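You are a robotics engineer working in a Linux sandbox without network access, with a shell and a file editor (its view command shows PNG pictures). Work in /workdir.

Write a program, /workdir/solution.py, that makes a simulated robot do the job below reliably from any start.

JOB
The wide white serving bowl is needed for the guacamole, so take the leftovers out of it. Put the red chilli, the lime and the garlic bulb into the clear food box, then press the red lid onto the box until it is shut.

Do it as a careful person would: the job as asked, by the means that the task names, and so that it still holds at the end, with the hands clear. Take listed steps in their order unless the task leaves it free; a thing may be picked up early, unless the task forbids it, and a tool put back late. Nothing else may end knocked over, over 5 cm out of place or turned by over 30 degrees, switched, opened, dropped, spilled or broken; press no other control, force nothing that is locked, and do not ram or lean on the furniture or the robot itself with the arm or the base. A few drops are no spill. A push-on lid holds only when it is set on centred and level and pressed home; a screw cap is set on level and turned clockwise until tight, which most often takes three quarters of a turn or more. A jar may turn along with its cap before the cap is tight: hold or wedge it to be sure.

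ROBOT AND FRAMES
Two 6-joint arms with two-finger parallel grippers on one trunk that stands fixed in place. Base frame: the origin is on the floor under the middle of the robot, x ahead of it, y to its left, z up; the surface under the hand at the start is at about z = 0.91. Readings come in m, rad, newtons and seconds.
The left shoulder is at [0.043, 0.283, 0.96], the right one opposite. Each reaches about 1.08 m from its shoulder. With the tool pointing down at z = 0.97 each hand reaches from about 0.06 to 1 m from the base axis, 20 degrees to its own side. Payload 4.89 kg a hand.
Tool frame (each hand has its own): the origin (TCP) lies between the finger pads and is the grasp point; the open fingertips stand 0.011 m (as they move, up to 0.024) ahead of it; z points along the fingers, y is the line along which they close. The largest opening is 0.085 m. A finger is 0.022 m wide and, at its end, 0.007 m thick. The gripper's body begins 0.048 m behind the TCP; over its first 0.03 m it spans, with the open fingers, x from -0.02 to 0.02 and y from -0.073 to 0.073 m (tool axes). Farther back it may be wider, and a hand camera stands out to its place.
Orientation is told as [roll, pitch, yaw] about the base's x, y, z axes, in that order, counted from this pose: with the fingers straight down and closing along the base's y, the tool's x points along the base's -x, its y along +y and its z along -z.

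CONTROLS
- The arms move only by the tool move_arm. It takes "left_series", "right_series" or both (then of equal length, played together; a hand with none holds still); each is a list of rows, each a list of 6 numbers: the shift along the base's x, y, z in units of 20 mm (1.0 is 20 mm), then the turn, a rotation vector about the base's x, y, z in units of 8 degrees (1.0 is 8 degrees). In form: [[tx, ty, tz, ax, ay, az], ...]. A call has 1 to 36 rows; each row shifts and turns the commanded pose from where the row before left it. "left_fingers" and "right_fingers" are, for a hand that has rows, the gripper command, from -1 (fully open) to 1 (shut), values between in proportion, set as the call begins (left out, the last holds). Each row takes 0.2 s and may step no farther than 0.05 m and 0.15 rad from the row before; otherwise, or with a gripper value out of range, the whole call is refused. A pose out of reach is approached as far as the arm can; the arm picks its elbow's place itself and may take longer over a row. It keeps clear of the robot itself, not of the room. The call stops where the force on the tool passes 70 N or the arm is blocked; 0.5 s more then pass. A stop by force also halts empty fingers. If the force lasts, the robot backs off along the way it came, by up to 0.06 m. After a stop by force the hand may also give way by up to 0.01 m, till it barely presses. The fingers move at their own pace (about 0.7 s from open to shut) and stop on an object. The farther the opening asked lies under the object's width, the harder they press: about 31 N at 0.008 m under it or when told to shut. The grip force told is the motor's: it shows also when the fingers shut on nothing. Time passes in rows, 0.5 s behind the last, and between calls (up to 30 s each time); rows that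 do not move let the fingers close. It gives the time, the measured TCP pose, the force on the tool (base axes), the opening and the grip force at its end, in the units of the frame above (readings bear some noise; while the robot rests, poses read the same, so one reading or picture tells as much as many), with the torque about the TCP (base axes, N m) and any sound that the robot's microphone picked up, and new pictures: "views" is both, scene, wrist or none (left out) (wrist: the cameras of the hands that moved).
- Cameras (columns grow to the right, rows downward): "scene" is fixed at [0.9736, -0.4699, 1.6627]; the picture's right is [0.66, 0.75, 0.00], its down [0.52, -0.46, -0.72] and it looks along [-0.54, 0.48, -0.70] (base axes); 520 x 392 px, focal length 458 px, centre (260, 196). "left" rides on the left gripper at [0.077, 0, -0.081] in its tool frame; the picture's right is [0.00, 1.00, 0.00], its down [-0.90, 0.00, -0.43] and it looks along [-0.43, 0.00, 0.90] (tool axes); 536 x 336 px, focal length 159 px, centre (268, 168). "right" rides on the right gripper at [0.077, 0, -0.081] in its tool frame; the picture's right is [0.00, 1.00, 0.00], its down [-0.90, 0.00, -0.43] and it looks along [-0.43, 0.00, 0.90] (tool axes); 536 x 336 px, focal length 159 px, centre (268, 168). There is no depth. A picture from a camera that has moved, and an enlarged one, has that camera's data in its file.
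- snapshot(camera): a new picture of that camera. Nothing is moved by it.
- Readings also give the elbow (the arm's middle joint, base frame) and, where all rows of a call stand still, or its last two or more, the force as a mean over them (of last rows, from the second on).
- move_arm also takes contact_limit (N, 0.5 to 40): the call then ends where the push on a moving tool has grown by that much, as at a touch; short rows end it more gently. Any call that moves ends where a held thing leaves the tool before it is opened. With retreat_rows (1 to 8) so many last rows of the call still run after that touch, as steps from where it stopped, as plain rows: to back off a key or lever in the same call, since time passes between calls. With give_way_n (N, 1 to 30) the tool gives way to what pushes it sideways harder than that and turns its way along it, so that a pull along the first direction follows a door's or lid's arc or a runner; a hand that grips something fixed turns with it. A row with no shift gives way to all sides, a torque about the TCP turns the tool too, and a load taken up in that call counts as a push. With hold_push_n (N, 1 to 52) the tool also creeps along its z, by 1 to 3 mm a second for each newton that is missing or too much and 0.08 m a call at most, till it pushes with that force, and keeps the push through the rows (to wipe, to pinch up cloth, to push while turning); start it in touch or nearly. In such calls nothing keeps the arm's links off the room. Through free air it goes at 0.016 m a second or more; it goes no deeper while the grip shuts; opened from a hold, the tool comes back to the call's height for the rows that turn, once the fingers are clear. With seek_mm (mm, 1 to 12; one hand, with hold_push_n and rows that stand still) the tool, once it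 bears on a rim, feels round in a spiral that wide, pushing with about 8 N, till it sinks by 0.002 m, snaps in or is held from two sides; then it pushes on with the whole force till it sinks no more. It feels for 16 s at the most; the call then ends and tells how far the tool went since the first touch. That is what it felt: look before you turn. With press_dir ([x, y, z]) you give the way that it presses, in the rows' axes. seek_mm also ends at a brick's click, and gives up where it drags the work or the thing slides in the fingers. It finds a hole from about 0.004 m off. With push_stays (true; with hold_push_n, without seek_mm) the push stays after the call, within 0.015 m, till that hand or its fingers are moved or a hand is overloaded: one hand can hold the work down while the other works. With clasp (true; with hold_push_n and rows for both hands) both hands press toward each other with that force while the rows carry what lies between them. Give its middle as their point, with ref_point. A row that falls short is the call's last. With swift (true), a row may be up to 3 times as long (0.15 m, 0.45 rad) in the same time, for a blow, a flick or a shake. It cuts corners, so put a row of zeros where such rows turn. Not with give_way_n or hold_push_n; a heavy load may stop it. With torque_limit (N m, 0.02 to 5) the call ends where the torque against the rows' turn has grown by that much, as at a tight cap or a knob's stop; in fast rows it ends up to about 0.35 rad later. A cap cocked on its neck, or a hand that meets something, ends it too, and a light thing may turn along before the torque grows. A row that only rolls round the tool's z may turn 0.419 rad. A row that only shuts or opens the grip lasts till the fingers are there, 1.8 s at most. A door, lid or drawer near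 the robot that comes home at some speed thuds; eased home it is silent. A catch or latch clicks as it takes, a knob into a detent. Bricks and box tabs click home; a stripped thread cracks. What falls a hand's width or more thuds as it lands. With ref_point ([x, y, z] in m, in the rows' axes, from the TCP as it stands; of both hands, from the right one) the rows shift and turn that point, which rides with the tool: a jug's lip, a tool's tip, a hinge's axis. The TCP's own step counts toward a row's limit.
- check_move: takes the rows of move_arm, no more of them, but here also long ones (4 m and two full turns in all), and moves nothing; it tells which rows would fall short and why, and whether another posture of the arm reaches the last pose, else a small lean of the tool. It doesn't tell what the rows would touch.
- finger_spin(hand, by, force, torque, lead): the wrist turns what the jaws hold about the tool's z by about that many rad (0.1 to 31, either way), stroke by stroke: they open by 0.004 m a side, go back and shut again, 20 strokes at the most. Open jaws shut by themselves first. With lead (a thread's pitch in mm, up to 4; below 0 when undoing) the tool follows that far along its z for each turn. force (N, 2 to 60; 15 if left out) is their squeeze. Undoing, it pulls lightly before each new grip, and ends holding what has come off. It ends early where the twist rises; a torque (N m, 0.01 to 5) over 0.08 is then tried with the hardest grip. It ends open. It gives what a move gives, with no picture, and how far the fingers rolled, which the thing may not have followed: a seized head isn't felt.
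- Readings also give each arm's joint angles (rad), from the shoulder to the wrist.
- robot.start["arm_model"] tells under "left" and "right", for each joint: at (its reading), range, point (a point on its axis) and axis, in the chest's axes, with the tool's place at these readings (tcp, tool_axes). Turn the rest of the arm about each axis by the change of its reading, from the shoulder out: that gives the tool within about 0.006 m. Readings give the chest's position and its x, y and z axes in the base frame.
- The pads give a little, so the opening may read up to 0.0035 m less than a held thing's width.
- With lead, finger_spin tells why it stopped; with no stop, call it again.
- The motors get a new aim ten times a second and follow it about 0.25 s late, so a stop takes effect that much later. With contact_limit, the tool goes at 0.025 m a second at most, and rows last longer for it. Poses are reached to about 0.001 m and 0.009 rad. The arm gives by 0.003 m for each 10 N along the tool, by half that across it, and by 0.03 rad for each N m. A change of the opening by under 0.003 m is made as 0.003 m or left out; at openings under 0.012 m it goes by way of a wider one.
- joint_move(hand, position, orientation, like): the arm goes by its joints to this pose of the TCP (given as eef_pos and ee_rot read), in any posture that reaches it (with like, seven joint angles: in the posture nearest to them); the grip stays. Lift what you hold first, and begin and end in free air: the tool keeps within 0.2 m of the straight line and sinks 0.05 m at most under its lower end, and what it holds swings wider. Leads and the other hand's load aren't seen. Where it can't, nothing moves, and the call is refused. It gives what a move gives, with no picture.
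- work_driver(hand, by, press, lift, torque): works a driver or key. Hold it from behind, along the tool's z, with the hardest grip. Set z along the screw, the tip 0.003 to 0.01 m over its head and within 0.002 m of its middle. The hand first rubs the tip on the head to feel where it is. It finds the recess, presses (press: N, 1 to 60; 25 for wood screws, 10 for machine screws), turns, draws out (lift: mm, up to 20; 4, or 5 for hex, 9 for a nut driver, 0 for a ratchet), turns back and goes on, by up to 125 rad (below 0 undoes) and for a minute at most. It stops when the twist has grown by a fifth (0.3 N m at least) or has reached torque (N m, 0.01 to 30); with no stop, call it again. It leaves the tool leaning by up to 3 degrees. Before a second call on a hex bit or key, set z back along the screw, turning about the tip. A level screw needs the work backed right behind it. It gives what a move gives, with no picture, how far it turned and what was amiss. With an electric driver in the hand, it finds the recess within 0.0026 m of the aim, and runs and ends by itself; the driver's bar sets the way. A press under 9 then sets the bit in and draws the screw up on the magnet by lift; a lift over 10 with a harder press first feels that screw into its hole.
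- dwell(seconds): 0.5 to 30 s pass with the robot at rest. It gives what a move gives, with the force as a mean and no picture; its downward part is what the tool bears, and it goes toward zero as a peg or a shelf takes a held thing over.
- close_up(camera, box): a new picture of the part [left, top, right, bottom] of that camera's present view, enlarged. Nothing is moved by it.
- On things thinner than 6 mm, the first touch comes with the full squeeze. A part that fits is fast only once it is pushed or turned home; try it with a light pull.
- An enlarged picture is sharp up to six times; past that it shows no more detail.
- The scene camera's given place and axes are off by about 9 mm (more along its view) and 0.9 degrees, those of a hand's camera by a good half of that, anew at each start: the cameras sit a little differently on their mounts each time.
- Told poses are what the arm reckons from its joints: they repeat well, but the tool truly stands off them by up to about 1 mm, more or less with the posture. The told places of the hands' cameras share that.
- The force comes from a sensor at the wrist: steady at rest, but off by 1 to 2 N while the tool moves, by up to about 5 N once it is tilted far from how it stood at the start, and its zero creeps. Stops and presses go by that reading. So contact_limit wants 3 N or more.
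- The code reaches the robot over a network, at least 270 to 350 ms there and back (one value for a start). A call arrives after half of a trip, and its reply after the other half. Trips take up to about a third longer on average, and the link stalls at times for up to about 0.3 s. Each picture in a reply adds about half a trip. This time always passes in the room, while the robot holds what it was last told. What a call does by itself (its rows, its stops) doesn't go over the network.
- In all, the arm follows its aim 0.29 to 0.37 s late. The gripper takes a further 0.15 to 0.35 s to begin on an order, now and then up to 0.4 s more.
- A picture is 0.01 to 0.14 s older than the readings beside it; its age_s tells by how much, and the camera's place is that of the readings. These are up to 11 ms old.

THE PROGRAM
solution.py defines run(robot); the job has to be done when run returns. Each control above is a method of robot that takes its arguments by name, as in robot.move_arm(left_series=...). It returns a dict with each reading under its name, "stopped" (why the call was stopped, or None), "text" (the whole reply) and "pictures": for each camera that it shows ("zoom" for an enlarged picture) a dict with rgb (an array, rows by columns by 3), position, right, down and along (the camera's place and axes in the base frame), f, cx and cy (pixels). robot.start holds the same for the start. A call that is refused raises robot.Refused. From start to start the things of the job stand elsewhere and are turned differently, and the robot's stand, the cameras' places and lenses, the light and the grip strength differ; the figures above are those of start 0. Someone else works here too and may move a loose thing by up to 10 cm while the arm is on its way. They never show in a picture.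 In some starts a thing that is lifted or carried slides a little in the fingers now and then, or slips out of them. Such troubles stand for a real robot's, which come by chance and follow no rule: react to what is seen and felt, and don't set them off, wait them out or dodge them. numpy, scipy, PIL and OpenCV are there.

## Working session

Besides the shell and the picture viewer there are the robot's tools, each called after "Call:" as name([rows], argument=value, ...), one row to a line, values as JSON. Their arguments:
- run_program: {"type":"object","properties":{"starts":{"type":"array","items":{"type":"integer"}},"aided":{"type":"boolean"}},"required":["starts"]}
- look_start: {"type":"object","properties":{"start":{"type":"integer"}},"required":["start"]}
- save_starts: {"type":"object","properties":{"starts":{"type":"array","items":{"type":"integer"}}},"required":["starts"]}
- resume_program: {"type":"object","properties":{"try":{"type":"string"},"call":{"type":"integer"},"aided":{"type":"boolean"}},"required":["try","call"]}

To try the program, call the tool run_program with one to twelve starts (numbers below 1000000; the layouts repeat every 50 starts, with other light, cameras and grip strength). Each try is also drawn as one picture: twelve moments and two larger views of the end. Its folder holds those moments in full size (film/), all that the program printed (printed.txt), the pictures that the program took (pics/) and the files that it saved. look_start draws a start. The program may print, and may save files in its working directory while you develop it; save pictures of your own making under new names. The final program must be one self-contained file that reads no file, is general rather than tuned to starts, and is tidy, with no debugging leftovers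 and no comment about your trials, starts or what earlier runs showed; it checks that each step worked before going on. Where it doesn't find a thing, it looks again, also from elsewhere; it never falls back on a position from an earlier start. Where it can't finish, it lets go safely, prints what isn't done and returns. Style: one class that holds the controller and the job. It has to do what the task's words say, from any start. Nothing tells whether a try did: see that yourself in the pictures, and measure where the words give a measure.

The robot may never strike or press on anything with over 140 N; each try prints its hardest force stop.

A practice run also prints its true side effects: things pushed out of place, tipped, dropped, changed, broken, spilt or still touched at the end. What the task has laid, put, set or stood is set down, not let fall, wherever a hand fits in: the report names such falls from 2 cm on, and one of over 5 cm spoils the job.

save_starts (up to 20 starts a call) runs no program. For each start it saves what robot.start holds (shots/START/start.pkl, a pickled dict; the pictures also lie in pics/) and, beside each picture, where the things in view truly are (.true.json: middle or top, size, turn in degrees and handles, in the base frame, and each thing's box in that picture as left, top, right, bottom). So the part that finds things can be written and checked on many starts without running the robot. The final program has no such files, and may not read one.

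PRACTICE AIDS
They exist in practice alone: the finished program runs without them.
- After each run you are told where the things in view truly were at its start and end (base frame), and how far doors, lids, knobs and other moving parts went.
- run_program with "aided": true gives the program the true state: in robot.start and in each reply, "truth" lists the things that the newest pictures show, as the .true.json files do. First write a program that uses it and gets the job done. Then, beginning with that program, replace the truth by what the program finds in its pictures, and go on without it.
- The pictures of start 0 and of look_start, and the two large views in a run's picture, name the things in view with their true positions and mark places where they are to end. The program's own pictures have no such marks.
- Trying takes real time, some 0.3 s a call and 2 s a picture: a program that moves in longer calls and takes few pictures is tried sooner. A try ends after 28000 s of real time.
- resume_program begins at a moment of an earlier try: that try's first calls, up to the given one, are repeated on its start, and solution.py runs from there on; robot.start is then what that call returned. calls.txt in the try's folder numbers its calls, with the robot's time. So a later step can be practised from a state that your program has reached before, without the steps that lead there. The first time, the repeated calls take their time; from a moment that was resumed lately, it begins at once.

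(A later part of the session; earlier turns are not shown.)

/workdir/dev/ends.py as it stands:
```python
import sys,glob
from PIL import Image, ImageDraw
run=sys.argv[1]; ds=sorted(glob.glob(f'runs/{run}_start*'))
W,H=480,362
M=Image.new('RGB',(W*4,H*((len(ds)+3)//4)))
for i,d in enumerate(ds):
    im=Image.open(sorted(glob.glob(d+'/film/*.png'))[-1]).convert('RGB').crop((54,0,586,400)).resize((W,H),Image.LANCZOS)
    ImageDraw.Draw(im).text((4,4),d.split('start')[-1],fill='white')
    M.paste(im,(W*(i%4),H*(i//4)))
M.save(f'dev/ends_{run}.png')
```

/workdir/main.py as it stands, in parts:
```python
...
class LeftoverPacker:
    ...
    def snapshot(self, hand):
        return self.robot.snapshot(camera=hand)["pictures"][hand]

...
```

Call:
run_program(starts=[107,130,141,176,247,3,31,4], aided=true)

```text
start 107: the program ran to its end; ended at 226 s after 133 calls; force stops 0; side effects: none; picture: runs/092_start107/film.png
truly, at the start (base frame, m): chilli middle [0.694, 0.154, 0.928], turned -108.0 degrees; food box middle [0.744, -0.126, 0.94], turned -125.0 degrees; lime middle [0.665, 0.177, 0.941], turned -34.0 degrees; garlic bulb middle [0.645, 0.133, 0.948], turned -41.0 degrees; lid middle [0.63, -0.385, 0.918], turned -90.0 degrees; black phone middle [0.828, -0.304, 0.914], turned -85.0 degrees
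truly, at the end (base frame, m): chilli middle [0.684, 0.151, 0.927], turned -105.0 degrees; food box middle [0.744, -0.126, 0.94], turned -125.0 degrees; lime middle [0.661, 0.173, 0.941], turned -28.0 degrees; garlic bulb middle [0.732, 0.173, 0.948], turned 149.0 degrees; serving bowl middle [0.69, 0.15, 0.96], turned -90.0 degrees; third worktop cupboard drawer middle [0.635, 0.06, 0.761], slid to 0.0 (shut 0.0, open 0.34); lid middle [0.63, -0.385, 0.918], turned -90.0 degrees; blue glass mixing bowl middle [1.057, 0.081, 0.964], turned -90.0 degrees; potato masher middle [0.71, 0.52, 0.94], turned -90.0 degrees; fork middle [0.79, 0.52, 0.921], turned -90.0 degrees
truly, parts that move: third worktop cupboard drawer slides from 0 (shut) to 340 (open) mm: 0 at the start, 0 to 0 on the way, 0 at the end

start 130: the program ran to its end; ended at 238 s after 133 calls; force stops 0; side effects: none; picture: runs/092_start130/film.png
truly, at the start (base frame, m): chilli middle [0.644, 0.204, 0.928], turned -108.0 degrees; food box middle [0.706, -0.027, 0.94], turned -101.0 degrees; lime middle [0.615, 0.227, 0.941], turned -34.0 degrees; garlic bulb middle [0.595, 0.183, 0.948], turned -41.0 degrees; serving bowl middle [0.64, 0.2, 0.96], turned -90.0 degrees; lid middle [0.58, -0.283, 0.918], turned -90.0 degrees
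truly, at the end (base frame, m): chilli middle [0.635, 0.196, 0.926], turned -105.0 degrees; food box middle [0.706, -0.027, 0.94], turned -101.0 degrees; lime middle [0.607, 0.224, 0.943], turned -38.0 degrees; garlic bulb middle [0.681, 0.223, 0.948], turned 149.0 degrees; serving bowl middle [0.64, 0.2, 0.96], turned -90.0 degrees; blue glass mixing bowl middle [1.007, 0.131, 0.964], turned -90.0 degrees; potato masher middle [0.66, 0.57, 0.94], turned -90.0 degrees; fork middle [0.74, 0.57, 0.921], turned -90.0 degrees; lid middle [0.58, -0.283, 0.918], turned -90.0 degrees; steel measuring spoon middle [0.795, 0.57, 0.919], turned -90.0 degrees

start 141: the program ran to its end; ended at 224 s after 133 calls; force stops 0; side effects: none; picture: runs/092_start141/film.png
truly, at the start (base frame, m): chilli middle [0.694, 0.154, 0.928], turned -108.0 degrees; food box middle [0.484, -0.071, 0.94], turned -35.0 degrees; lime middle [0.665, 0.177, 0.941], turned -34.0 degrees; garlic bulb middle [0.645, 0.133, 0.948], turned -41.0 degrees; lid middle [0.588, -0.26, 0.918], turned -90.0 degrees; serving bowl middle [0.69, 0.15, 0.96], turned -90.0 degrees
truly, at the end (base frame, m): chilli middle [0.684, 0.151, 0.927], turned -104.0 degrees; food box middle [0.484, -0.071, 0.94], turned -35.0 degrees; lime middle [0.659, 0.173, 0.942], turned -36.0 degrees; garlic bulb middle [0.73, 0.173, 0.947], turned 159.0 degrees; serving bowl middle [0.69, 0.15, 0.96], turned -90.0 degrees; third worktop cupboard drawer middle [0.635, 0.06, 0.761], slid to 0.0 (shut 0.0, open 0.34); blue glass mixing bowl middle [1.057, 0.081, 0.964], turned -90.0 degrees; potato masher middle [0.71, 0.52, 0.94], turned -90.0 degrees; fork middle [0.79, 0.52, 0.921],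 turned -90.0 degrees; lid middle [0.588, -0.26, 0.918], turned -90.0 degrees
truly, parts that move: third worktop cupboard drawer slides from 0 (shut) to 340 (open) mm: 0 at the start, 0 to 0 on the way, 0 at the end

start 176: the program ran to its end; ended at 226 s after 133 calls; force stops 0; side effects: none; picture: runs/092_start176/film.png
truly, at the start (base frame, m): chilli middle [0.694, 0.204, 0.928], turned -108.0 degrees; food box middle [0.661, -0.046, 0.94], turned 65.0 degrees; lime middle [0.665, 0.227, 0.941], turned -34.0 degrees; garlic bulb middle [0.645, 0.183, 0.948], turned -41.0 degrees; serving bowl middle [0.69, 0.2, 0.96], turned -90.0 degrees; lid middle [0.63, -0.305, 0.918], turned -90.0 degrees
truly, at the end (base frame, m): chilli middle [0.684, 0.203, 0.926], turned -106.0 degrees; food box middle [0.661, -0.046, 0.94], turned 65.0 degrees; lime middle [0.658, 0.224, 0.942], turned -38.0 degrees; garlic bulb middle [0.735, 0.217, 0.948], turned 140.0 degrees; serving bowl middle [0.69, 0.2, 0.96], turned -90.0 degrees; third worktop cupboard drawer middle [0.635, 0.11, 0.761], slid to 0.0 (shut 0.0, open 0.34); blue glass mixing bowl middle [1.057, 0.131, 0.964], turned -90.0 degrees; potato masher middle [0.71, 0.57, 0.94], turned -90.0 degrees; fork middle [0.79, 0.57, 0.921], turned -90.0 degrees; lid middle [0.63, -0.305, 0.918], turned -90.0 degrees
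truly, parts that move: third worktop cupboard drawer slides from 0 (shut) to 340 (open) mm: 0 at the start, 0 to 0 on the way, 0 at the end

start 247: the program ran to its end; ended at 225 s after 133 calls; force stops 0; side effects: none; picture: runs/092_start247/film.png
truly, at the start (base frame, m): chilli middle [0.744, 0.204, 0.928], turned -108.0 degrees; food box middle [0.538, -0.003, 0.94], turned -94.0 degrees; lime middle [0.715, 0.227, 0.941], turned -34.0 degrees; garlic bulb middle [0.695, 0.183, 0.948], turned -41.0 degrees; serving bowl middle [0.74, 0.2, 0.96], turned -90.0 degrees; lid middle [0.598, -0.21, 0.918], turned -90.0 degrees
truly, at the end (base frame, m): chilli middle [0.738, 0.199, 0.926], turned -108.0 degrees; food box middle [0.538, -0.003, 0.94], turned -94.0 degrees; lime middle [0.714, 0.226, 0.941], turned -40.0 degrees; garlic bulb middle [0.781, 0.224, 0.948], turned 149.0 degrees; serving bowl middle [0.74, 0.2, 0.96], turned -90.0 degrees; third worktop cupboard drawer middle [0.685, 0.11, 0.761], slid to 0.0 (shut 0.0, open 0.34); blue glass mixing bowl middle [1.107, 0.131, 0.964], turned -90.0 degrees; potato masher middle [0.76, 0.57, 0.94], turned -90.0 degrees; lid middle [0.598, -0.21, 0.918], turned -90.0 degrees
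truly, parts that move: third worktop cupboard drawer slides from 0 (shut) to 340 (open) mm: 0 at the start, 0 to 0 on the way, 0 at the end; fourth worktop cupboard drawer slides from 0 (shut) to 340 (open) mm: 0 at the start, 0 to 0 on the way, 0 at the end

start 3: the program ran to its end; ended at 222 s after 133 calls; force stops 0; side effects: none; picture: runs/092_start3/film.png
truly, at the start (base frame, m): chilli middle [0.744, 0.254, 0.928], turned -108.0 degrees; food box middle [0.826, -0.013, 0.94], turned 91.0 degrees; lime middle [0.715, 0.277, 0.941], turned -34.0 degrees; garlic bulb middle [0.695, 0.233, 0.948], turned -41.0 degrees; lid middle [0.582, -0.16, 0.918], turned -90.0 degrees
truly, at the end (base frame, m): chilli middle [0.737, 0.248, 0.927], turned -108.0 degrees; food box middle [0.826, -0.013, 0.94], turned 91.0 degrees; lime middle [0.708, 0.271, 0.941], turned -27.0 degrees; garlic bulb middle [0.785, 0.266, 0.948], turned 141.0 degrees; serving bowl middle [0.74, 0.25, 0.96], turned -90.0 degrees; third worktop cupboard drawer middle [0.685, 0.16, 0.761], slid to 0.0 (shut 0.0, open 0.34); blue glass mixing bowl middle [1.107, 0.181, 0.964], turned -90.0 degrees; potato masher middle [0.76, 0.62, 0.94], turned -90.0 degrees; fork middle [0.84, 0.62, 0.921], turned -90.0 degrees; lid middle [0.582, -0.16, 0.918], turned -90.0 degrees; steel measuring spoon middle [0.895, 0.62, 0.919], turned -90.0 degrees
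truly, parts that move: third worktop cupboard drawer slides from 0 (shut) to 340 (open) mm: 0 at the start, 0 to 0 on the way, 0 at the end; fourth worktop cupboard drawer slides from 0 (shut) to 340 (open) mm: 0 at the start, 0 to 0 on the way, 0 at the end

start 31: the program ran to its end; ended at 266 s after 148 calls; force stops 0; side effects: none; picture: runs/092_start31/film.png
truly, at the start (base frame, m): chilli middle [0.744, 0.204, 0.928], turned -108.0 degrees; food box middle [0.709, -0.062, 0.94], turned -40.0 degrees; lime middle [0.715, 0.227, 0.941], turned -34.0 degrees; garlic bulb middle [0.695, 0.183, 0.948], turned -41.0 degrees; lid middle [0.521, -0.21, 0.918], turned -90.0 degrees; serving bowl middle [0.74, 0.2, 0.96], turned -90.0 degrees
truly, at the end (base frame, m): chilli middle [0.731, 0.201, 0.926], turned -112.0 degrees; food box middle [0.709, -0.062, 0.94], turned -40.0 degrees; lime middle [0.772, 0.22, 0.941], turned -131.0 degrees; garlic bulb middle [0.774, 0.168, 0.948], turned 71.0 degrees; serving bowl middle [0.74, 0.2, 0.96], turned -90.0 degrees; third worktop cupboard drawer middle [0.685, 0.11, 0.761], slid to 0.0 (shut 0.0, open 0.34); scored avocado cube middle [1.005, -0.01, 0.95], turned 103.0 degrees; scored avocado cube middle [0.994, -0.036, 0.951], turned 103.0 degrees; scored avocado cube middle [0.992, -0.059, 0.953], turned 103.0 degrees; scored avocado cube middle [1.025, -0.03, 0.95], turned 103.0 degrees; scored avocado cube middle [1.015, -0.056, 0.95], turned 103.0 degrees; scored avocado cube middle [0.997, -0.08, 0.956], turned 103.0 degrees; big avocado half middle [1.014, -0.053, 0.955], turned 103.0 degrees; blue glass mixing bowl middle [1.107, 0.131, 0.964], turned -90.0 degrees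; scored avocado cube middle [1.038, -0.053, 0.953], turned 103.0 degrees; scored avocado cube middle [1.02, -0.078, 0.952], turned 103.0 degrees
truly, parts that move: third worktop cupboard drawer slides from 0 (shut) to 340 (open) mm: 0 at the start, 0 to 0 on the way, 0 at the end; fourth worktop cupboard drawer slides from 0 (shut) to 340 (open) mm: 0 at the start, 0 to 0 on the way, 0 at the end

start 4: the program ran to its end; ended at 228 s after 133 calls; force stops 0; side effects: none; picture: runs/092_start4/film.png
truly, at the start (base frame, m): chilli middle [0.744, 0.204, 0.928], turned -108.0 degrees; food box middle [0.656, -0.159, 0.94], turned -13.0 degrees; lime middle [0.715, 0.227, 0.941], turned -34.0 degrees; garlic bulb middle [0.695, 0.183, 0.948], turned -41.0 degrees; lid middle [0.68, -0.349, 0.918], turned -90.0 degrees
truly, at the end (base frame, m): chilli middle [0.737, 0.2, 0.926], turned -107.0 degrees; food box middle [0.656, -0.159, 0.94], turned -13.0 degrees; lime middle [0.715, 0.227, 0.941], turned -38.0 degrees; garlic bulb middle [0.782, 0.224, 0.948], turned 151.0 degrees; serving bowl middle [0.74, 0.2, 0.96], turned -90.0 degrees; third worktop cupboard drawer middle [0.685, 0.11, 0.761], slid to 0.0 (shut 0.0, open 0.34); big avocado half middle [1.014, -0.053, 0.955], turned 103.0 degrees; blue glass mixing bowl middle [1.107, 0.131, 0.964], turned -90.0 degrees; potato masher middle [0.76, 0.57, 0.94], turned -90.0 degrees; fork middle [0.84, 0.57, 0.921], turned -90.0 degrees; lid middle [0.68, -0.349, 0.918], turned -90.0 degrees
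truly, parts that move: third worktop cupboard drawer slides from 0 (shut) to 340 (open) mm: 0 at the start, 0 to 0 on the way, 0 at the end; fourth worktop cupboard drawer slides from 0 (shut) to 340 (open) mm: 0 at the start, 0 to 0 on the way, 0 at the end
```

```bash
cd /workdir && cp main.py solution.py && cp main.py main_093.py && python3 -m py_compile solution.py && wc -l solution.py && grep -n -i -E "truth|open\(|pickle|trial|practice|earlier|debug|start [0-9]|TODO" solution.py; ls runs | sed 's/.*start//' | sort -n | uniq | tr '\n' ' '
```

```text
1506 solution.py
0 1 2 3 4 5 6 7 8 9 10 11 12 13 14 15 16 17 18 19 20 21 22 23 24 25 26 27 28 29 30 31 32 33 34 35 36 37 38 40 42 45 59 102 105 106 107 108 110 111 114 115 116 117 118 119 120 121 122 123 124 125 126 127 128 129 130 131 132 133 134 135 136 137 138 139 140 141 142 143 144 145 146 147 148 149 150 151 152 153 154 155 156 157 158 159 160 161 162 163 164 165 166 167 168 169 170 171 172 173 174 175 176 177 178 179 230 231 232 233 234 235 236 237 238 239 240 241 242 243 244 245 246 247 248 249 250 251 252 253 
```

Call:
run_program(starts=[200,201,202,203,204,205,206,207,208,209,210,211])

```text
start 200: the program ran to its end; ended at 314 s after 135 calls; force stops 0; side effects: none; picture: runs/093_start200/film.png
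truly, at the start (base frame, m): chilli middle [0.694, 0.204, 0.928], turned -108.0 degrees; food box middle [0.652, -0.096, 0.94], turned 95.0 degrees; lime middle [0.665, 0.227, 0.941], turned -34.0 degrees; garlic bulb middle [0.645, 0.183, 0.948], turned -41.0 degrees; lid middle [0.63, -0.341, 0.918], turned -90.0 degrees; serving bowl middle [0.69, 0.2, 0.96], turned -90.0 degrees; black phone middle [0.828, -0.254, 0.914], turned -85.0 degrees
truly, at the end (base frame, m): chilli middle [0.677, -0.102, 0.922], turned -83.0 degrees; food box middle [0.652, -0.102, 0.94], turned 96.0 degrees; lime middle [0.649, -0.129, 0.938], turned -166.0 degrees; garlic bulb middle [0.646, -0.073, 0.942], turned -21.0 degrees; potato masher middle [0.71, 0.57, 0.94], turned -90.0 degrees
The chilli, the lime and the garlic bulb are in the box, and its lid is shut.

start 201: the program ran to its end; ended at 325 s after 135 calls; force stops 0; side effects: none; picture: runs/093_start201/film.png
truly, at the start (base frame, m): chilli middle [0.694, 0.154, 0.928], turned -108.0 degrees; food box middle [0.706, -0.121, 0.94], turned 54.0 degrees; lime middle [0.665, 0.177, 0.941], turned -34.0 degrees; garlic bulb middle [0.645, 0.133, 0.948], turned -41.0 degrees; serving bowl middle [0.69, 0.15, 0.96], turned -90.0 degrees
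truly, at the end (base frame, m): chilli middle [0.727, -0.133, 0.921], turned -121.0 degrees; food box middle [0.706, -0.121, 0.94], turned 54.0 degrees; lime middle [0.682, -0.145, 0.938], turned -45.0 degrees; garlic bulb middle [0.717, -0.093, 0.94], turned -38.0 degrees; potato masher middle [0.71, 0.52, 0.94], turned -90.0 degrees
The chilli, the lime and the garlic bulb are in the box, and its lid is shut.

start 202: the program ran to its end; ended at 331 s after 142 calls; force stops 0; side effects: none; picture: runs/093_start202/film.png
truly, at the start (base frame, m): chilli middle [0.644, 0.204, 0.928], turned -108.0 degrees; food box middle [0.488, -0.173, 0.94], turned -56.0 degrees; lime middle [0.615, 0.227, 0.941], turned -34.0 degrees; garlic bulb middle [0.595, 0.183, 0.948], turned -41.0 degrees; serving bowl middle [0.64, 0.2, 0.96], turned -90.0 degrees; lid middle [0.58, -0.391, 0.918], turned -90.0 degrees
truly, at the end (base frame, m): chilli middle [0.473, -0.192, 0.921], turned 131.0 degrees; food box middle [0.488, -0.173, 0.94], turned -56.0 degrees; lime middle [0.473, -0.138, 0.937], turned -126.0 degrees; garlic bulb middle [0.502, -0.181, 0.94], turned -170.0 degrees; potato masher middle [0.66, 0.57, 0.94], turned -90.0 degrees; fork middle [0.74, 0.57, 0.921], turned -90.0 degrees; lid middle [0.488, -0.173, 0.969], turned -56.0 degrees
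The chilli, the lime and the garlic bulb are in the box, and its lid is shut.

start 203: the program ran to its end; ended at 331 s after 139 calls; force stops 0; side effects: none; picture: runs/093_start203/film.png
truly, at the start (base frame, m): chilli middle [0.744, 0.254, 0.928], turned -108.0 degrees; food box middle [0.826, -0.013, 0.94], turned 91.0 degrees; lime middle [0.715, 0.277, 0.941], turned -34.0 degrees; garlic bulb middle [0.695, 0.233, 0.948], turned -41.0 degrees; lid middle [0.582, -0.16, 0.918], turned -90.0 degrees; serving bowl middle [0.74, 0.25, 0.96], turned -90.0 degrees
truly, at the end (base frame, m): chilli middle [0.845, -0.027, 0.922], turned -89.0 degrees; food box middle [0.821, -0.025, 0.94], turned 89.0 degrees; lime middle [0.816, -0.048, 0.937], turned 15.0 degrees; garlic bulb middle [0.816, 0.003, 0.94], turned -30.0 degrees; potato masher middle [0.76, 0.62, 0.94], turned -90.0 degrees
The chilli, the lime and the garlic bulb are in the box, and its lid is shut.

start 204: the program ran to its end; ended at 329 s after 142 calls; force stops 0; side effects: none; picture: runs/093_start204/film.png
truly, at the start (base frame, m): chilli middle [0.744, 0.204, 0.928], turned -108.0 degrees; food box middle [0.656, -0.159, 0.94], turned -13.0 degrees; lime middle [0.715, 0.227, 0.941], turned -34.0 degrees; garlic bulb middle [0.695, 0.183, 0.948], turned -41.0 degrees; serving bowl middle [0.74, 0.2, 0.96], turned -90.0 degrees
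truly, at the end (base frame, m): chilli middle [0.659, -0.136, 0.924], turned -11.0 degrees; food box middle [0.657, -0.159, 0.94], turned -13.0 degrees; lime middle [0.692, -0.175, 0.937], turned -139.0 degrees; garlic bulb middle [0.64, -0.158, 0.943], turned 41.0 degrees; potato masher middle [0.76, 0.57, 0.94], turned -90.0 degrees
truly, parts that move: third worktop cupboard drawer slides from 0 (shut) to 340 (open) mm: 0 at the start, 0 to 0 on the way, 0 at the end; fourth worktop cupboard drawer slides from 0 (shut) to 340 (open) mm: 0 at the start, 0 to 0 on the way, 0 at the end
The chilli, the lime and the garlic bulb are in the box, and its lid is shut.

start 205: the program ran to its end; ended at 342 s after 144 calls; force stops 0; side effects: none; picture: runs/093_start205/film.png
truly, at the start (base frame, m): chilli middle [0.694, 0.154, 0.928], turned -108.0 degrees; food box middle [0.734, -0.108, 0.94], turned 20.0 degrees; lime middle [0.665, 0.177, 0.941], turned -34.0 degrees; garlic bulb middle [0.645, 0.133, 0.948], turned -41.0 degrees; lid middle [0.577, -0.26, 0.918], turned -90.0 degrees; serving bowl middle [0.69, 0.15, 0.96], turned -90.0 degrees; black phone middle [0.828, -0.304, 0.914], turned -85.0 degrees
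truly, at the end (base frame, m): chilli middle [0.74, -0.135, 0.922], turned -159.0 degrees; food box middle [0.734, -0.112, 0.94], turned 20.0 degrees; lime middle [0.702, -0.116, 0.939], turned -78.0 degrees; garlic bulb middle [0.766, -0.097, 0.943], turned 95.0 degrees; potato masher middle [0.71, 0.52, 0.94], turned -90.0 degrees
The chilli, the lime and the garlic bulb are in the box, and its lid is shut.

start 206: the program ran to its end; ended at 422 s after 180 calls; force stops 0; side effects: none; picture: runs/093_start206/film.png
truly, at the start (base frame, m): chilli middle [0.744, 0.154, 0.928], turned -108.0 degrees; food box middle [0.671, -0.142, 0.94], turned -110.0 degrees; lime middle [0.715, 0.177, 0.941], turned -34.0 degrees; garlic bulb middle [0.695, 0.133, 0.948], turned -41.0 degrees; lid middle [0.68, -0.381, 0.918], turned -90.0 degrees; serving bowl middle [0.74, 0.15, 0.96], turned -90.0 degrees
truly, at the end (base frame, m): chilli middle [0.692, -0.15, 0.921], turned -106.0 degrees; food box middle [0.671, -0.142, 0.94], turned -110.0 degrees; lime middle [0.653, -0.174, 0.938], turned 128.0 degrees; garlic bulb middle [0.671, -0.121, 0.94], turned -27.0 degrees; potato masher middle [0.76, 0.52, 0.94], turned -90.0 degrees
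truly, parts that move: second worktop cupboard drawer slides from 0 (shut) to 340 (open) mm: 0 at the start, 0 to 0 on the way, 0 at the end; fourth worktop cupboard drawer slides from 0 (shut) to 340 (open) mm: 0 at the start, 0 to 0 on the way, 0 at the end
The chilli, the lime and the garlic bulb are in the box, and its lid is shut.

start 207: the program ran to its end; ended at 347 s after 139 calls; force stops 0; side effects: none; picture: runs/093_start207/film.png
truly, at the start (base frame, m): chilli middle [0.694, 0.154, 0.928], turned -108.0 degrees; food box middle [0.744, -0.126, 0.94], turned -125.0 degrees; lime middle [0.665, 0.177, 0.941], turned -34.0 degrees; garlic bulb middle [0.645, 0.133, 0.948], turned -41.0 degrees; lid middle [0.63, -0.385, 0.918], turned -90.0 degrees
truly, at the end (base frame, m): chilli middle [0.752, -0.153, 0.922], turned -124.0 degrees; food box middle [0.731, -0.139, 0.94], turned -122.0 degrees; lime middle [0.717, -0.15, 0.937], turned -44.0 degrees; garlic bulb middle [0.744, -0.105, 0.94], turned -42.0 degrees; potato masher middle [0.71, 0.52, 0.94], turned -90.0 degrees
The chilli, the lime and the garlic bulb are in the box, and its lid is shut.

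start 208: the program ran to its end; ended at 332 s after 157 calls; force stops 0; side effects: none; picture: runs/093_start208/film.png
truly, at the start (base frame, m): chilli middle [0.694, 0.154, 0.928], turned -108.0 degrees; food box middle [0.498, -0.096, 0.94], turned 4.0 degrees; lime middle [0.665, 0.177, 0.941], turned -34.0 degrees; garlic bulb middle [0.645, 0.133, 0.948], turned -41.0 degrees; serving bowl middle [0.69, 0.15, 0.96], turned -90.0 degrees; lid middle [0.63, -0.322, 0.918], turned -90.0 degrees
truly, at the end (base frame, m): chilli middle [0.497, -0.121, 0.922], turned -179.0 degrees; food box middle [0.498, -0.096, 0.94], turned 4.0 degrees; lime middle [0.466, -0.092, 0.939], turned 112.0 degrees; garlic bulb middle [0.536, -0.092, 0.943], turned 70.0 degrees; potato masher middle [0.71, 0.52, 0.94], turned -90.0 degrees
The lid slipped out of the fingers.
The lid slipped out of the fingers.
The chilli, the lime and the garlic bulb are in the box, and its lid is shut.

start 209: the program ran to its end; ended at 345 s after 144 calls; force stops 0; side effects: none; picture: runs/093_start209/film.png
truly, at the start (base frame, m): chilli middle [0.694, 0.204, 0.928], turned -108.0 degrees; food box middle [0.479, 0.062, 0.94], turned 89.0 degrees; lime middle [0.665, 0.227, 0.941], turned -34.0 degrees; garlic bulb middle [0.645, 0.183, 0.948], turned -41.0 degrees; lid middle [0.513, -0.21, 0.918], turned -90.0 degrees; serving bowl middle [0.69, 0.2, 0.96], turned -90.0 degrees; potato masher middle [0.71, 0.57, 0.94], turned -90.0 degrees
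truly, at the end (base frame, m): chilli middle [0.505, 0.053, 0.922], turned -92.0 degrees; food box middle [0.48, 0.057, 0.94], turned 89.0 degrees; lime middle [0.474, 0.028, 0.938], turned -166.0 degrees; garlic bulb middle [0.473, 0.083, 0.94], turned -9.0 degrees; potato masher middle [0.71, 0.57, 0.94], turned -90.0 degrees
truly, parts that move: third worktop cupboard drawer slides from 0 (shut) to 340 (open) mm: 0 at the start, 0 to 0 on the way, 0 at the end; fourth worktop cupboard drawer slides from 0 (shut) to 340 (open) mm: 0 at the start, 0 to 0 on the way, 0 at the end
The lid slipped out of the fingers.
The chilli, the lime and the garlic bulb are in the box, and its lid is shut.

start 210: the program ran to its end; ended at 338 s after 150 calls; force stops 0; side effects: none; picture: runs/093_start210/film.png
truly, at the start (base frame, m): chilli middle [0.644, 0.254, 0.928], turned -108.0 degrees; food box middle [0.507, -0.024, 0.94], turned 148.0 degrees; lime middle [0.615, 0.277, 0.941], turned -34.0 degrees; garlic bulb middle [0.595, 0.233, 0.948], turned -41.0 degrees; lid middle [0.58, -0.21, 0.918], turned -90.0 degrees
truly, at the end (base frame, m): chilli middle [0.504, -0.048, 0.921], turned 154.0 degrees; food box middle [0.507, -0.024, 0.94], turned 148.0 degrees; lime middle [0.482, -0.001, 0.938], turned -180.0 degrees; garlic bulb middle [0.531, -0.031, 0.94], turned -132.0 degrees; potato masher middle [0.66, 0.62, 0.94], turned -90.0 degrees; fork middle [0.74, 0.62, 0.921], turned -90.0 degrees; serving bowl middle [0.64, 0.25, 0.96], turned -90.0 degrees
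The chilli, the lime and the garlic bulb are in the box, and its lid is shut.

start 211: the program ran to its end; ended at 326 s after 144 calls; force stops 0; side effects: none; picture: runs/093_start211/film.png
truly, at the start (base frame, m): chilli middle [0.744, 0.254, 0.928], turned -108.0 degrees; food box middle [0.57, 0.022, 0.94], turned 85.0 degrees; lime middle [0.715, 0.277, 0.941], turned -34.0 degrees; garlic bulb middle [0.695, 0.233, 0.948], turned -41.0 degrees; lid middle [0.593, -0.16, 0.918], turned -90.0 degrees; serving bowl middle [0.74, 0.25, 0.96], turned -90.0 degrees
truly, at the end (base frame, m): chilli middle [0.593, 0.01, 0.921], turned -93.0 degrees; food box middle [0.57, 0.015, 0.94], turned 86.0 degrees; lime middle [0.561, -0.012, 0.938], turned -11.0 degrees; garlic bulb middle [0.577, 0.039, 0.946], turned -49.0 degrees; potato masher middle [0.76, 0.62, 0.94], turned -90.0 degrees
The lid slipped out of the fingers.
The chilli, the lime and the garlic bulb are in the box, and its lid is shut.
```

```bash
cd /workdir && python3 dev/ends.py 093
```

```text
(no output)
```

View /workdir/dev/ends_093.png

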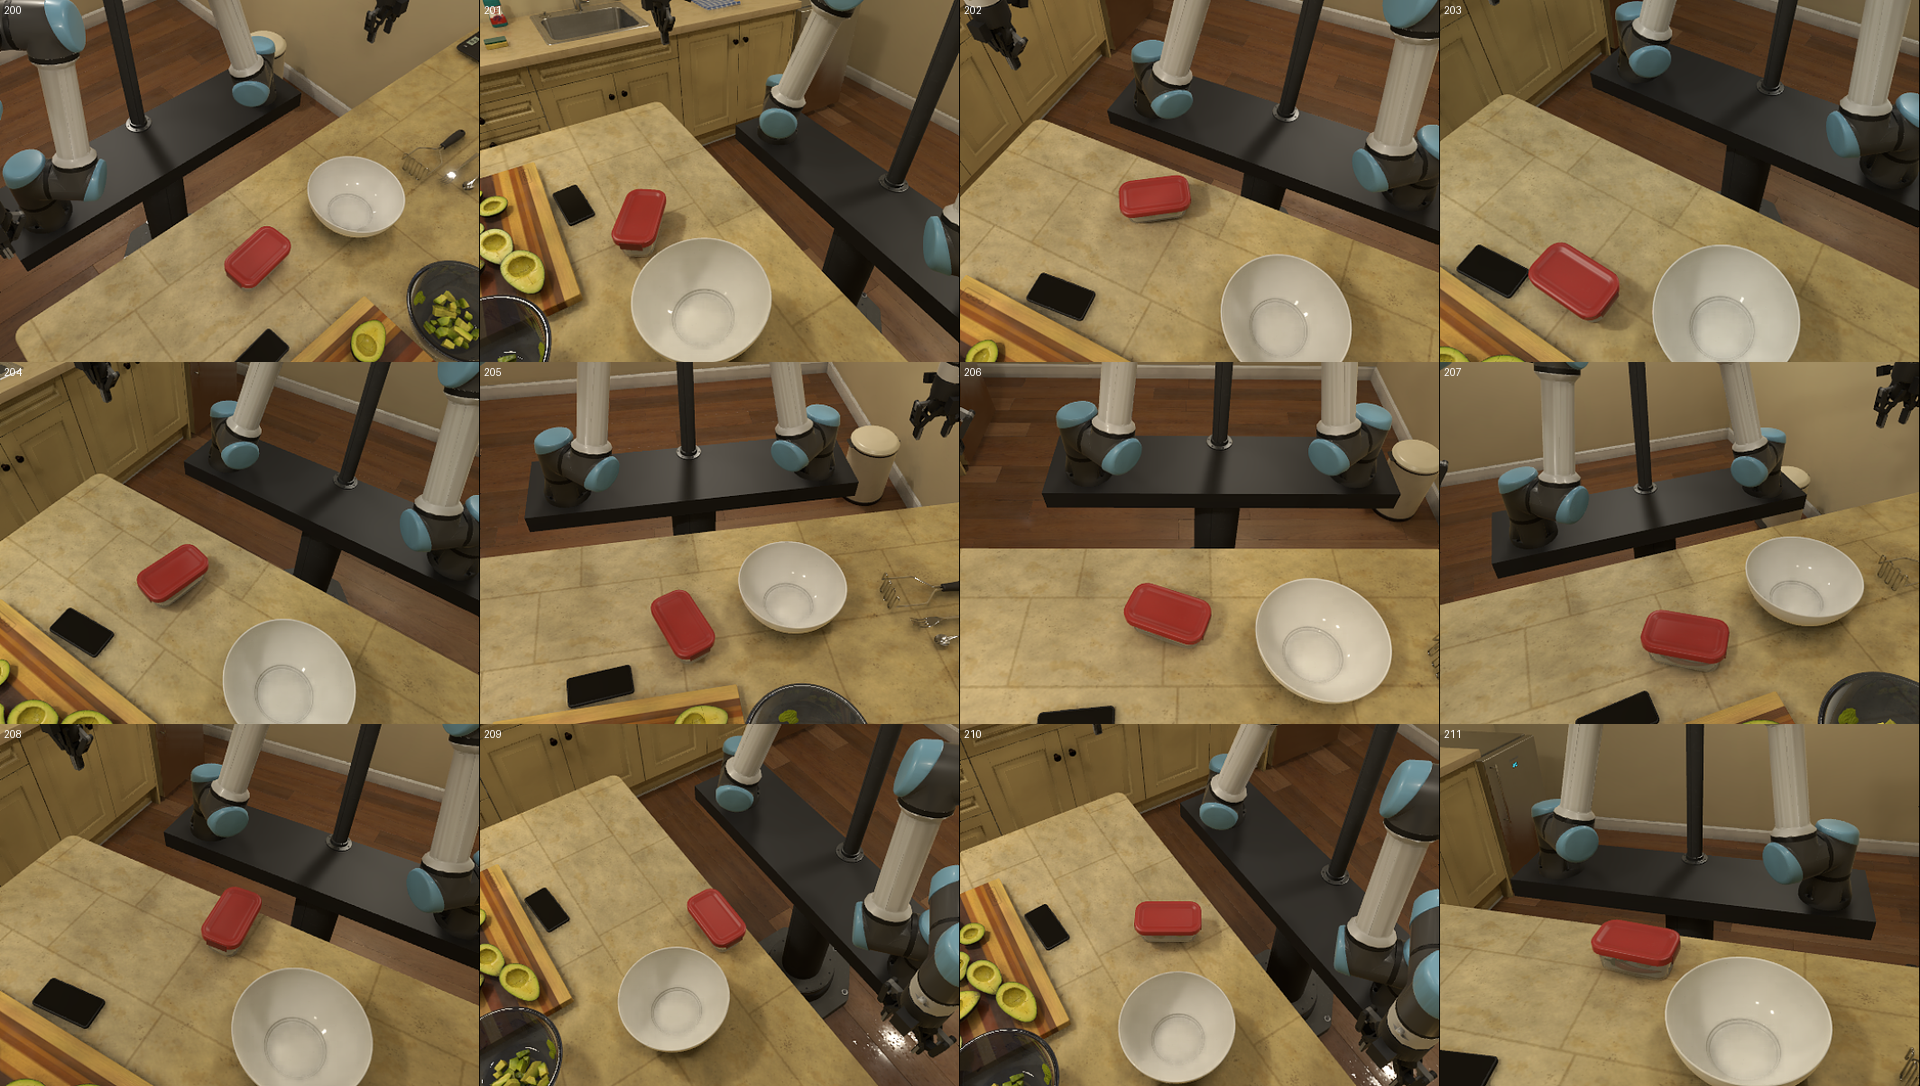

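View /workdir/runs/093_start211/film.png

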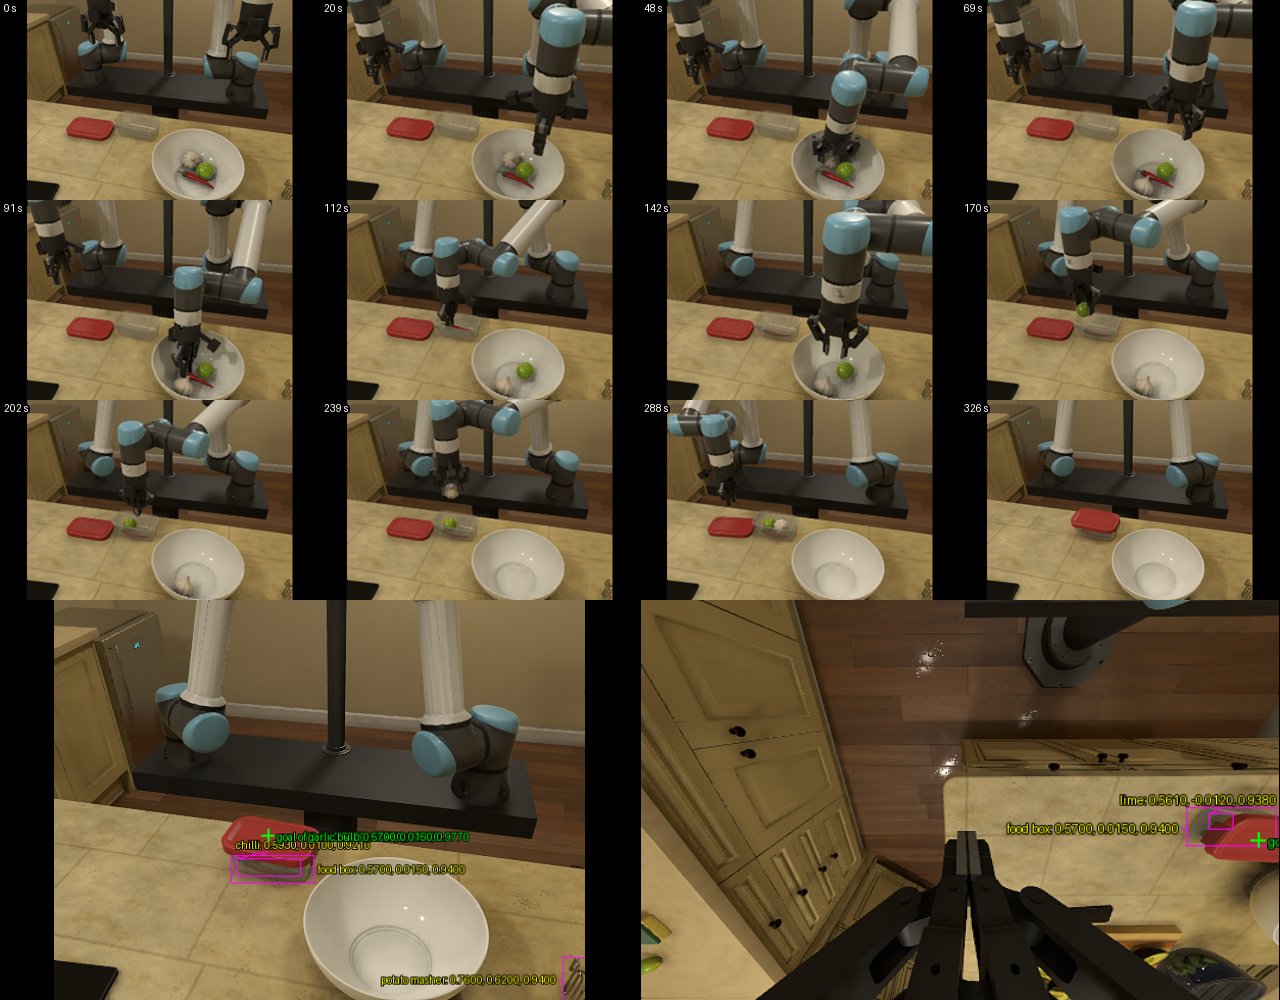

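```bash
cd /workdir && cat > solution.py <<'EOF'
def run(robot):
    robot.dwell(seconds=5)
    for camera in ("scene", "right", "left"):
        for x in robot.snapshot(camera=camera).get("truth") or []:
            if x["name"] in ("lid", "food box"):
                print(camera, x["name"], x.get("centre"), x.get("yaw"), x.get("tilt"))
EOF
tail -2 runs/093_start211/calls.txt; tail -2 runs/093_start208/calls.txt
```

```text
143 321.8 s move_arm
144 326.3 s move_arm
156 327.9 s move_arm
157 331.4 s move_arm
```

Call:
resume_program(try="093_start211", call=144, aided=true)

```text
start 211: the program ran to its end; ended at 334 s after 4 calls; force stops 0; side effects: none; picture: runs/094_start211/film.png
truly, at the start (base frame, m): chilli middle [0.744, 0.254, 0.928], turned -108.0 degrees; food box middle [0.57, 0.022, 0.94], turned 85.0 degrees; lime middle [0.715, 0.277, 0.941], turned -34.0 degrees; garlic bulb middle [0.695, 0.233, 0.948], turned -41.0 degrees; lid middle [0.593, -0.16, 0.918], turned -90.0 degrees; serving bowl middle [0.74, 0.25, 0.96], turned -90.0 degrees
truly, at the end (base frame, m): chilli middle [0.593, 0.01, 0.921], turned -93.0 degrees; food box middle [0.57, 0.015, 0.94], turned 86.0 degrees; lime middle [0.561, -0.012, 0.938], turned -11.0 degrees; potato masher middle [0.76, 0.62, 0.94], turned -90.0 degrees
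truly, parts that move: second worktop cupboard drawer slides from 0 (shut) to 340 (open) mm: 0 at the start, 0 to 0 on the way, 0 at the end
scene food box [0.57, 0.015, 0.94] 86.0 0
right food box [0.57, 0.015, 0.94] 86.0 0
left food box [0.57, 0.015, 0.94] 86.0 0
```

Call:
resume_program(try="093_start208", call=157, aided=true)

```text
start 208: the program ran to its end; ended at 339 s after 4 calls; force stops 0; side effects: none; picture: runs/095_start208/film.png
truly, at the start (base frame, m): chilli middle [0.694, 0.154, 0.928], turned -108.0 degrees; food box middle [0.498, -0.096, 0.94], turned 4.0 degrees; lime middle [0.665, 0.177, 0.941], turned -34.0 degrees; garlic bulb middle [0.645, 0.133, 0.948], turned -41.0 degrees; serving bowl middle [0.69, 0.15, 0.96], turned -90.0 degrees; lid middle [0.63, -0.322, 0.918], turned -90.0 degrees
truly, at the end (base frame, m): chilli middle [0.497, -0.121, 0.922], turned -179.0 degrees; food box middle [0.498, -0.096, 0.94], turned 4.0 degrees; lime middle [0.466, -0.092, 0.939], turned 112.0 degrees; garlic bulb middle [0.536, -0.092, 0.943], turned 70.0 degrees; potato masher middle [0.71, 0.52, 0.94], turned -90.0 degrees
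scene food box [0.498, -0.096, 0.94] 4.0 0
right food box [0.498, -0.096, 0.94] 4.0 0
left food box [0.498, -0.096, 0.94] 4.0 0
```

```bash
cd /workdir && cp main.py solution.py && cmp solution.py main_093.py && echo restored
```

```text
restored
```

```bash
cd /workdir && sed -n '/def press_lid/,/def let_go/p' main.py | head -150; for d in $(ls -d runs/07[0-4]_* | tail -30); do if [ -f $d/log.txt ]; then echo "$d $(grep -n 'TRUE lid' $d/log.txt | tail -2 | tr '\n' ' ') $(grep -n 'heard' $d/log.txt | tail -1 | sed 's/:.*\[.heard/ heard/' | cut -c1-80)"; fi; done
```

```text
    def press_lid(self, hand):
        """Presses on the lid's middle with shut fingers; tells whether it snapped home and stays with the hand away."""
        middle = np.append(self.things["lid"].position[:2], LID_SHUT + LID_PANEL)
        yaw = self.yaw_of(hand, *self.aim[hand])
        axes = self.leaning_pose(hand, middle + 0.03 * UP, yaw, self.tip_ahead(0) * UP)[1]
        position = middle - self.tip_ahead(0) * axes[:, 2] + FINGER_HALF_WIDTH * abs(axes[2, 0]) * UP
        self.travel(hand, position + 0.03 * UP, axes, opening=0)
        if not self.is_in_place("lid", hand, 0.012):
            return False
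        self.heard = ""
        self.move(hand, (position - 0.025 * UP, axes), step=0.002, touch=LID_FORCE)
        home = self.pose(hand)[0][2] < position[2] + 0.004 and "snap" in self.heard
        self.move(hand, (position + 0.03 * UP, axes), step=0.008)
        if home:
            self.park(hand)
        return home and "pop" not in self.heard

    def close_box(self):
        """Lays the lid on, eases it over the rim and presses it; takes it up again if it slips or will not snap."""
        hand, avoid, remedies, nudges_left = "right", 0, [], 8
        for _ in range(24):
            if "lid" in self.things:
                hand = self.handiest(self.things["lid"].position + 0.05 * UP, hand)
            view = self.locate("lid", hand)
            sideways, height = self.off_seat()
            if not (sideways < 0.016 and -0.016 < height < 0.014):
                remedies = []
            if not remedies:
                pinch = self.plan_pinch(view, avoid)
                hand, avoid = pinch.hand, pinch.side
                if self.take_lid(pinch):
                    self.lay_lid(pinch.end)
                    avoid, remedies = 0, ["nudge", "nudge", "press", "nudge", "press"]
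            elif remedies[0] == "nudge" and height > -0.005 and nudges_left and self.nudge_lid(hand):
                remedies, nudges_left = remedies[1:], nudges_left - 1
            elif self.press_lid(hand):
                self.undone.remove("lid")
                return
            else:
                remedies = remedies[remedies.index("press") + 1:]
        raise RuntimeError("the lid would not shut")

    # ------------------------------------------------------------------ the job

    def look_around(self):
        """Calibrates the hand cameras on the counter's pattern and gets a first fix on box, bowl and lid."""
        pictures = {hand: [self.robot.start["pictures"][hand]] for hand in SIDE}
        for stations in LOOKOUTS:
            for x, y, height, yaw in stations:
                goals = {hand: (np.array([x, side * y, COUNTER + height]), self.attitude(side * yaw))
                         for hand, side in SIDE.items()}
                self.play({hand: self.path(hand, [goal], 0.045) for hand, goal in goals.items()})
                for hand in SIDE:
                    pictures[hand].append(self.snapshot(hand))
            if all([self.calibrate(hand, pictures[hand]) for hand in SIDE]):
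                break
        views = [self.view(hand, picture) for hand in SIDE for picture in pictures[hand]]
        for name in SHAPES:
            found = self.search(name, views, WORK_AREA)
            if found.score > 0.55:
                self.things[name] = self.fit_outline(name, views, found)
        for name in INSIDES:
            if name not in self.things:
                self.locate(name, "left")

    def run(self):
        try:
            self.look_around()
            for name in FOODS:
                self.pack(name)
            self.close_box()
            print("The chilli, the lime and the garlic bulb are in the box, and its lid is shut.")
        except (RuntimeError, ValueError, self.robot.Refused) as trouble:
            print(f"Stopped, because {trouble}. Not done: {', '.join(self.undone)}.")
            self.let_go()
        for hand in SIDE:
            self.park(hand)


def run(robot):
    LeftoverPacker(robot).run()
runs/072_start153 392:      TRUE lid ([0.829, -0.014, 0.971], -90.0, 0) 406:      TRUE lid ([0.829, -0.014, 0.969], -90.0, 0)  407 heard: snap'] E=[0.0, 0.1, 23.2]
runs/072_start154 284:      TRUE lid ([0.648, -0.157, 0.971], -11.0, 0) 298:      TRUE lid ([0.648, -0.157, 0.969], -11.0, 0)  299 heard: snap'] E=[0.1, 0.5, 24.4]
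runs/072_start155 301:      TRUE lid ([0.723, -0.113, 0.971], -159.0, 0) 319:      TRUE lid ([0.724, -0.112, 0.969], -159.0, 0)  320 heard: snap'] E=[0.8, 0.3, 24.5]
runs/072_start21 511:      TRUE lid ([0.8, -0.129, 0.971], -170.0, 0) 528:      TRUE lid ([0.8, -0.128, 0.969], -170.0, 0)  529 heard: snap'] E=[0.5, 0.0, 23.5]
runs/072_start32 312:      TRUE lid ([0.626, -0.176, 0.971], -33.0, 0) 331:      TRUE lid ([0.627, -0.176, 0.969], -33.0, 0)  332 heard: snap'] E=[1.6, -0.1, 24.3]
runs/072_start38 322:      TRUE lid ([0.468, -0.132, 0.971], -83.0, 0) 338:      TRUE lid ([0.468, -0.132, 0.969], -83.0, 0)  339 heard: snap'] E=[0.0, 0.1, 24.5]
runs/073_start156 375:      TRUE lid ([0.666, -0.145, 0.971], -111.0, 0) 391:      TRUE lid ([0.667, -0.145, 0.969], -111.0, 0)  392 heard: snap'] E=[-0.2, 0.7, 24.0]
runs/073_start157 323:      TRUE lid ([0.736, -0.135, 0.971], -123.0, 0) 340:      TRUE lid ([0.736, -0.135, 0.969], -124.0, 0)  341 heard: snap'] E=[0.3, 0.6, 24.5]
runs/073_start158 288:      TRUE lid ([0.493, -0.098, 0.971], 4.0, 0) 305:      TRUE lid ([0.493, -0.098, 0.969], 4.0, 0)  306 heard: snap'] E=[0.6, 0.1, 24.3]
runs/073_start159 291:      TRUE lid ([0.479, 0.061, 0.971], -91.0, 0) 306:      TRUE lid ([0.479, 0.061, 0.969], -91.0, 0)  307 heard: snap'] E=[1.1, 1.1, 24.2]
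runs/073_start160 296:      TRUE lid ([0.509, -0.021, 0.971], -32.0, 0) 314:      TRUE lid ([0.509, -0.021, 0.969], -32.0, 0)  315 heard: snap'] E=[0.3, 0.6, 24.9]
runs/073_start161 418:      TRUE lid ([0.57, 0.019, 0.971], -95.0, 0) 435:      TRUE lid ([0.57, 0.019, 0.969], -95.0, 0)  436 heard: snap'] E=[1.2, 0.3, 23.7]
runs/073_start162 304:      TRUE lid ([0.551, -0.107, 0.971], -79.0, 0) 320:      TRUE lid ([0.551, -0.107, 0.969], -79.0, 0)  321 heard: snap'] E=[0.8, 0.2, 24.7]
runs/073_start163 376:      TRUE lid ([0.437, 0.165, 0.971], -83.0, 0) 391:      TRUE lid ([0.437, 0.165, 0.969], -83.0, 0)  392 heard: snap'] E=[0.5, -0.2, 23.8]
runs/073_start164 438:      TRUE lid ([0.69, -0.015, 0.971], -5.0, 0) 455:      TRUE lid ([0.69, -0.014, 0.969], -5.0, 0)  456 heard: snap'] E=[0.3, 0.3, 23.8]
runs/073_start165 298:      TRUE lid ([0.746, -0.081, 0.971], -83.0, 0) 315:      TRUE lid ([0.746, -0.081, 0.969], -83.0, 0)  316 heard: snap'] E=[0.9, 0.6, 23.9]
runs/073_start166 288:      TRUE lid ([0.575, -0.052, 0.971], -3.0, 0) 303:      TRUE lid ([0.575, -0.051, 0.969], -3.0, 0)  304 heard: snap'] E=[0.9, 0.2, 24.3]
runs/073_start167 304:      TRUE lid ([0.563, -0.057, 0.971], -115.0, 0) 323:      TRUE lid ([0.563, -0.057, 0.969], -115.0, 0)  324 heard: snap'] E=[0.1, 0.2, 23.4]
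runs/074_start168 308:      TRUE lid ([0.523, -0.122, 0.971], -83.0, 0) 324:      TRUE lid ([0.523, -0.122, 0.969], -83.0, 0)  325 heard: snap'] E=[0.3, 0.1, 24.1]
runs/074_start169 292:      TRUE lid ([0.69, -0.049, 0.971], -166.0, 0) 308:      TRUE lid ([0.69, -0.049, 0.969], -166.0, 0)  309 heard: snap'] E=[0.3, 0.3, 25.1]
runs/074_start170 315:      TRUE lid ([0.555, -0.089, 0.971], -106.0, 0) 333:      TRUE lid ([0.556, -0.089, 0.969], -106.0, 0)  334 heard: snap'] E=[0.7, 0.3, 24.5]
runs/074_start171 360:      TRUE lid ([0.793, -0.131, 0.971], -170.0, 0) 377:      TRUE lid ([0.793, -0.131, 0.969], -170.0, 0)  378 heard: snap'] E=[0.2, 0.1, 23.6]
runs/074_start172 291:      TRUE lid ([0.741, -0.07, 0.971], -111.0, 0) 309:      TRUE lid ([0.742, -0.07, 0.969], -111.0, 0)  310 heard: snap'] E=[0.8, -0.2, 24.4]
runs/074_start173 302:      TRUE lid ([0.525, -0.098, 0.971], -168.0, 0) 317:      TRUE lid ([0.525, -0.098, 0.969], -168.0, 0)  318 heard: snap'] E=[1.2, 0.9, 24.6]
runs/074_start174 436:      TRUE lid ([0.422, -0.101, 0.971], 6.0, 0) 453:      TRUE lid ([0.422, -0.1, 0.969], 6.0, 0)  454 heard: snap'] E=[0.5, 0.6, 24.9]
runs/074_start175 391:      TRUE lid ([0.664, -0.063, 0.971], -38.0, 0) 408:      TRUE lid ([0.664, -0.063, 0.969], -38.0, 0)  409 heard: snap'] E=[1.1, 0.0, 24.2]
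runs/074_start176 376:      TRUE lid ([0.662, -0.046, 0.971], -116.0, 0) 394:      TRUE lid ([0.663, -0.045, 0.969], -116.0, 0)  395 heard: snap'] E=[0.5, 0.3, 24.4]
runs/074_start177 287:      TRUE lid ([0.664, -0.003, 0.971], -13.0, 0) 302:      TRUE lid ([0.664, -0.002, 0.969], -13.0, 0)  303 heard: snap'] E=[0.7, -0.2, 24.4]
runs/074_start178 306:      TRUE lid ([0.494, -0.069, 0.969], -7.0, 0) 309:      TRUE lid ([0.493, -0.069, 0.969], -7.0, 0)  307 heard: snap'] E=[0.4, 0.4, 25.7]
runs/074_start179 329:      TRUE lid ([0.705, -0.106, 0.971], -35.0, 0) 347:      TRUE lid ([0.706, -0.106, 0.969], -35.0, 0)  348 heard: snap'] E=[1.2, 0.2, 23.1]
```

```bash
cd /workdir && cat > solution.py <<'EOF'
import numpy as np
def run(robot):
    r = robot.snapshot(camera="scene")
    box = [x for x in r["truth"] if x["name"] == "food box"][0]["centre"]
    here = np.array(robot.start["right_eef_pos"])
    for z in (1.15, 1.03):
        goal = np.array([box[0], box[1], z])
        row = list((goal - here) / 0.02 / 20) + [0, 0, 0]
        r = robot.move_arm(right_series=[row] * 20, views="wrist")
        here = goal
        print([(x["name"], x.get("centre"), x.get("yaw"), x.get("tilt")) for x in r["truth"] if x["name"] in ("lid", "food box")])
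EOF
```

```text
(no output)
```

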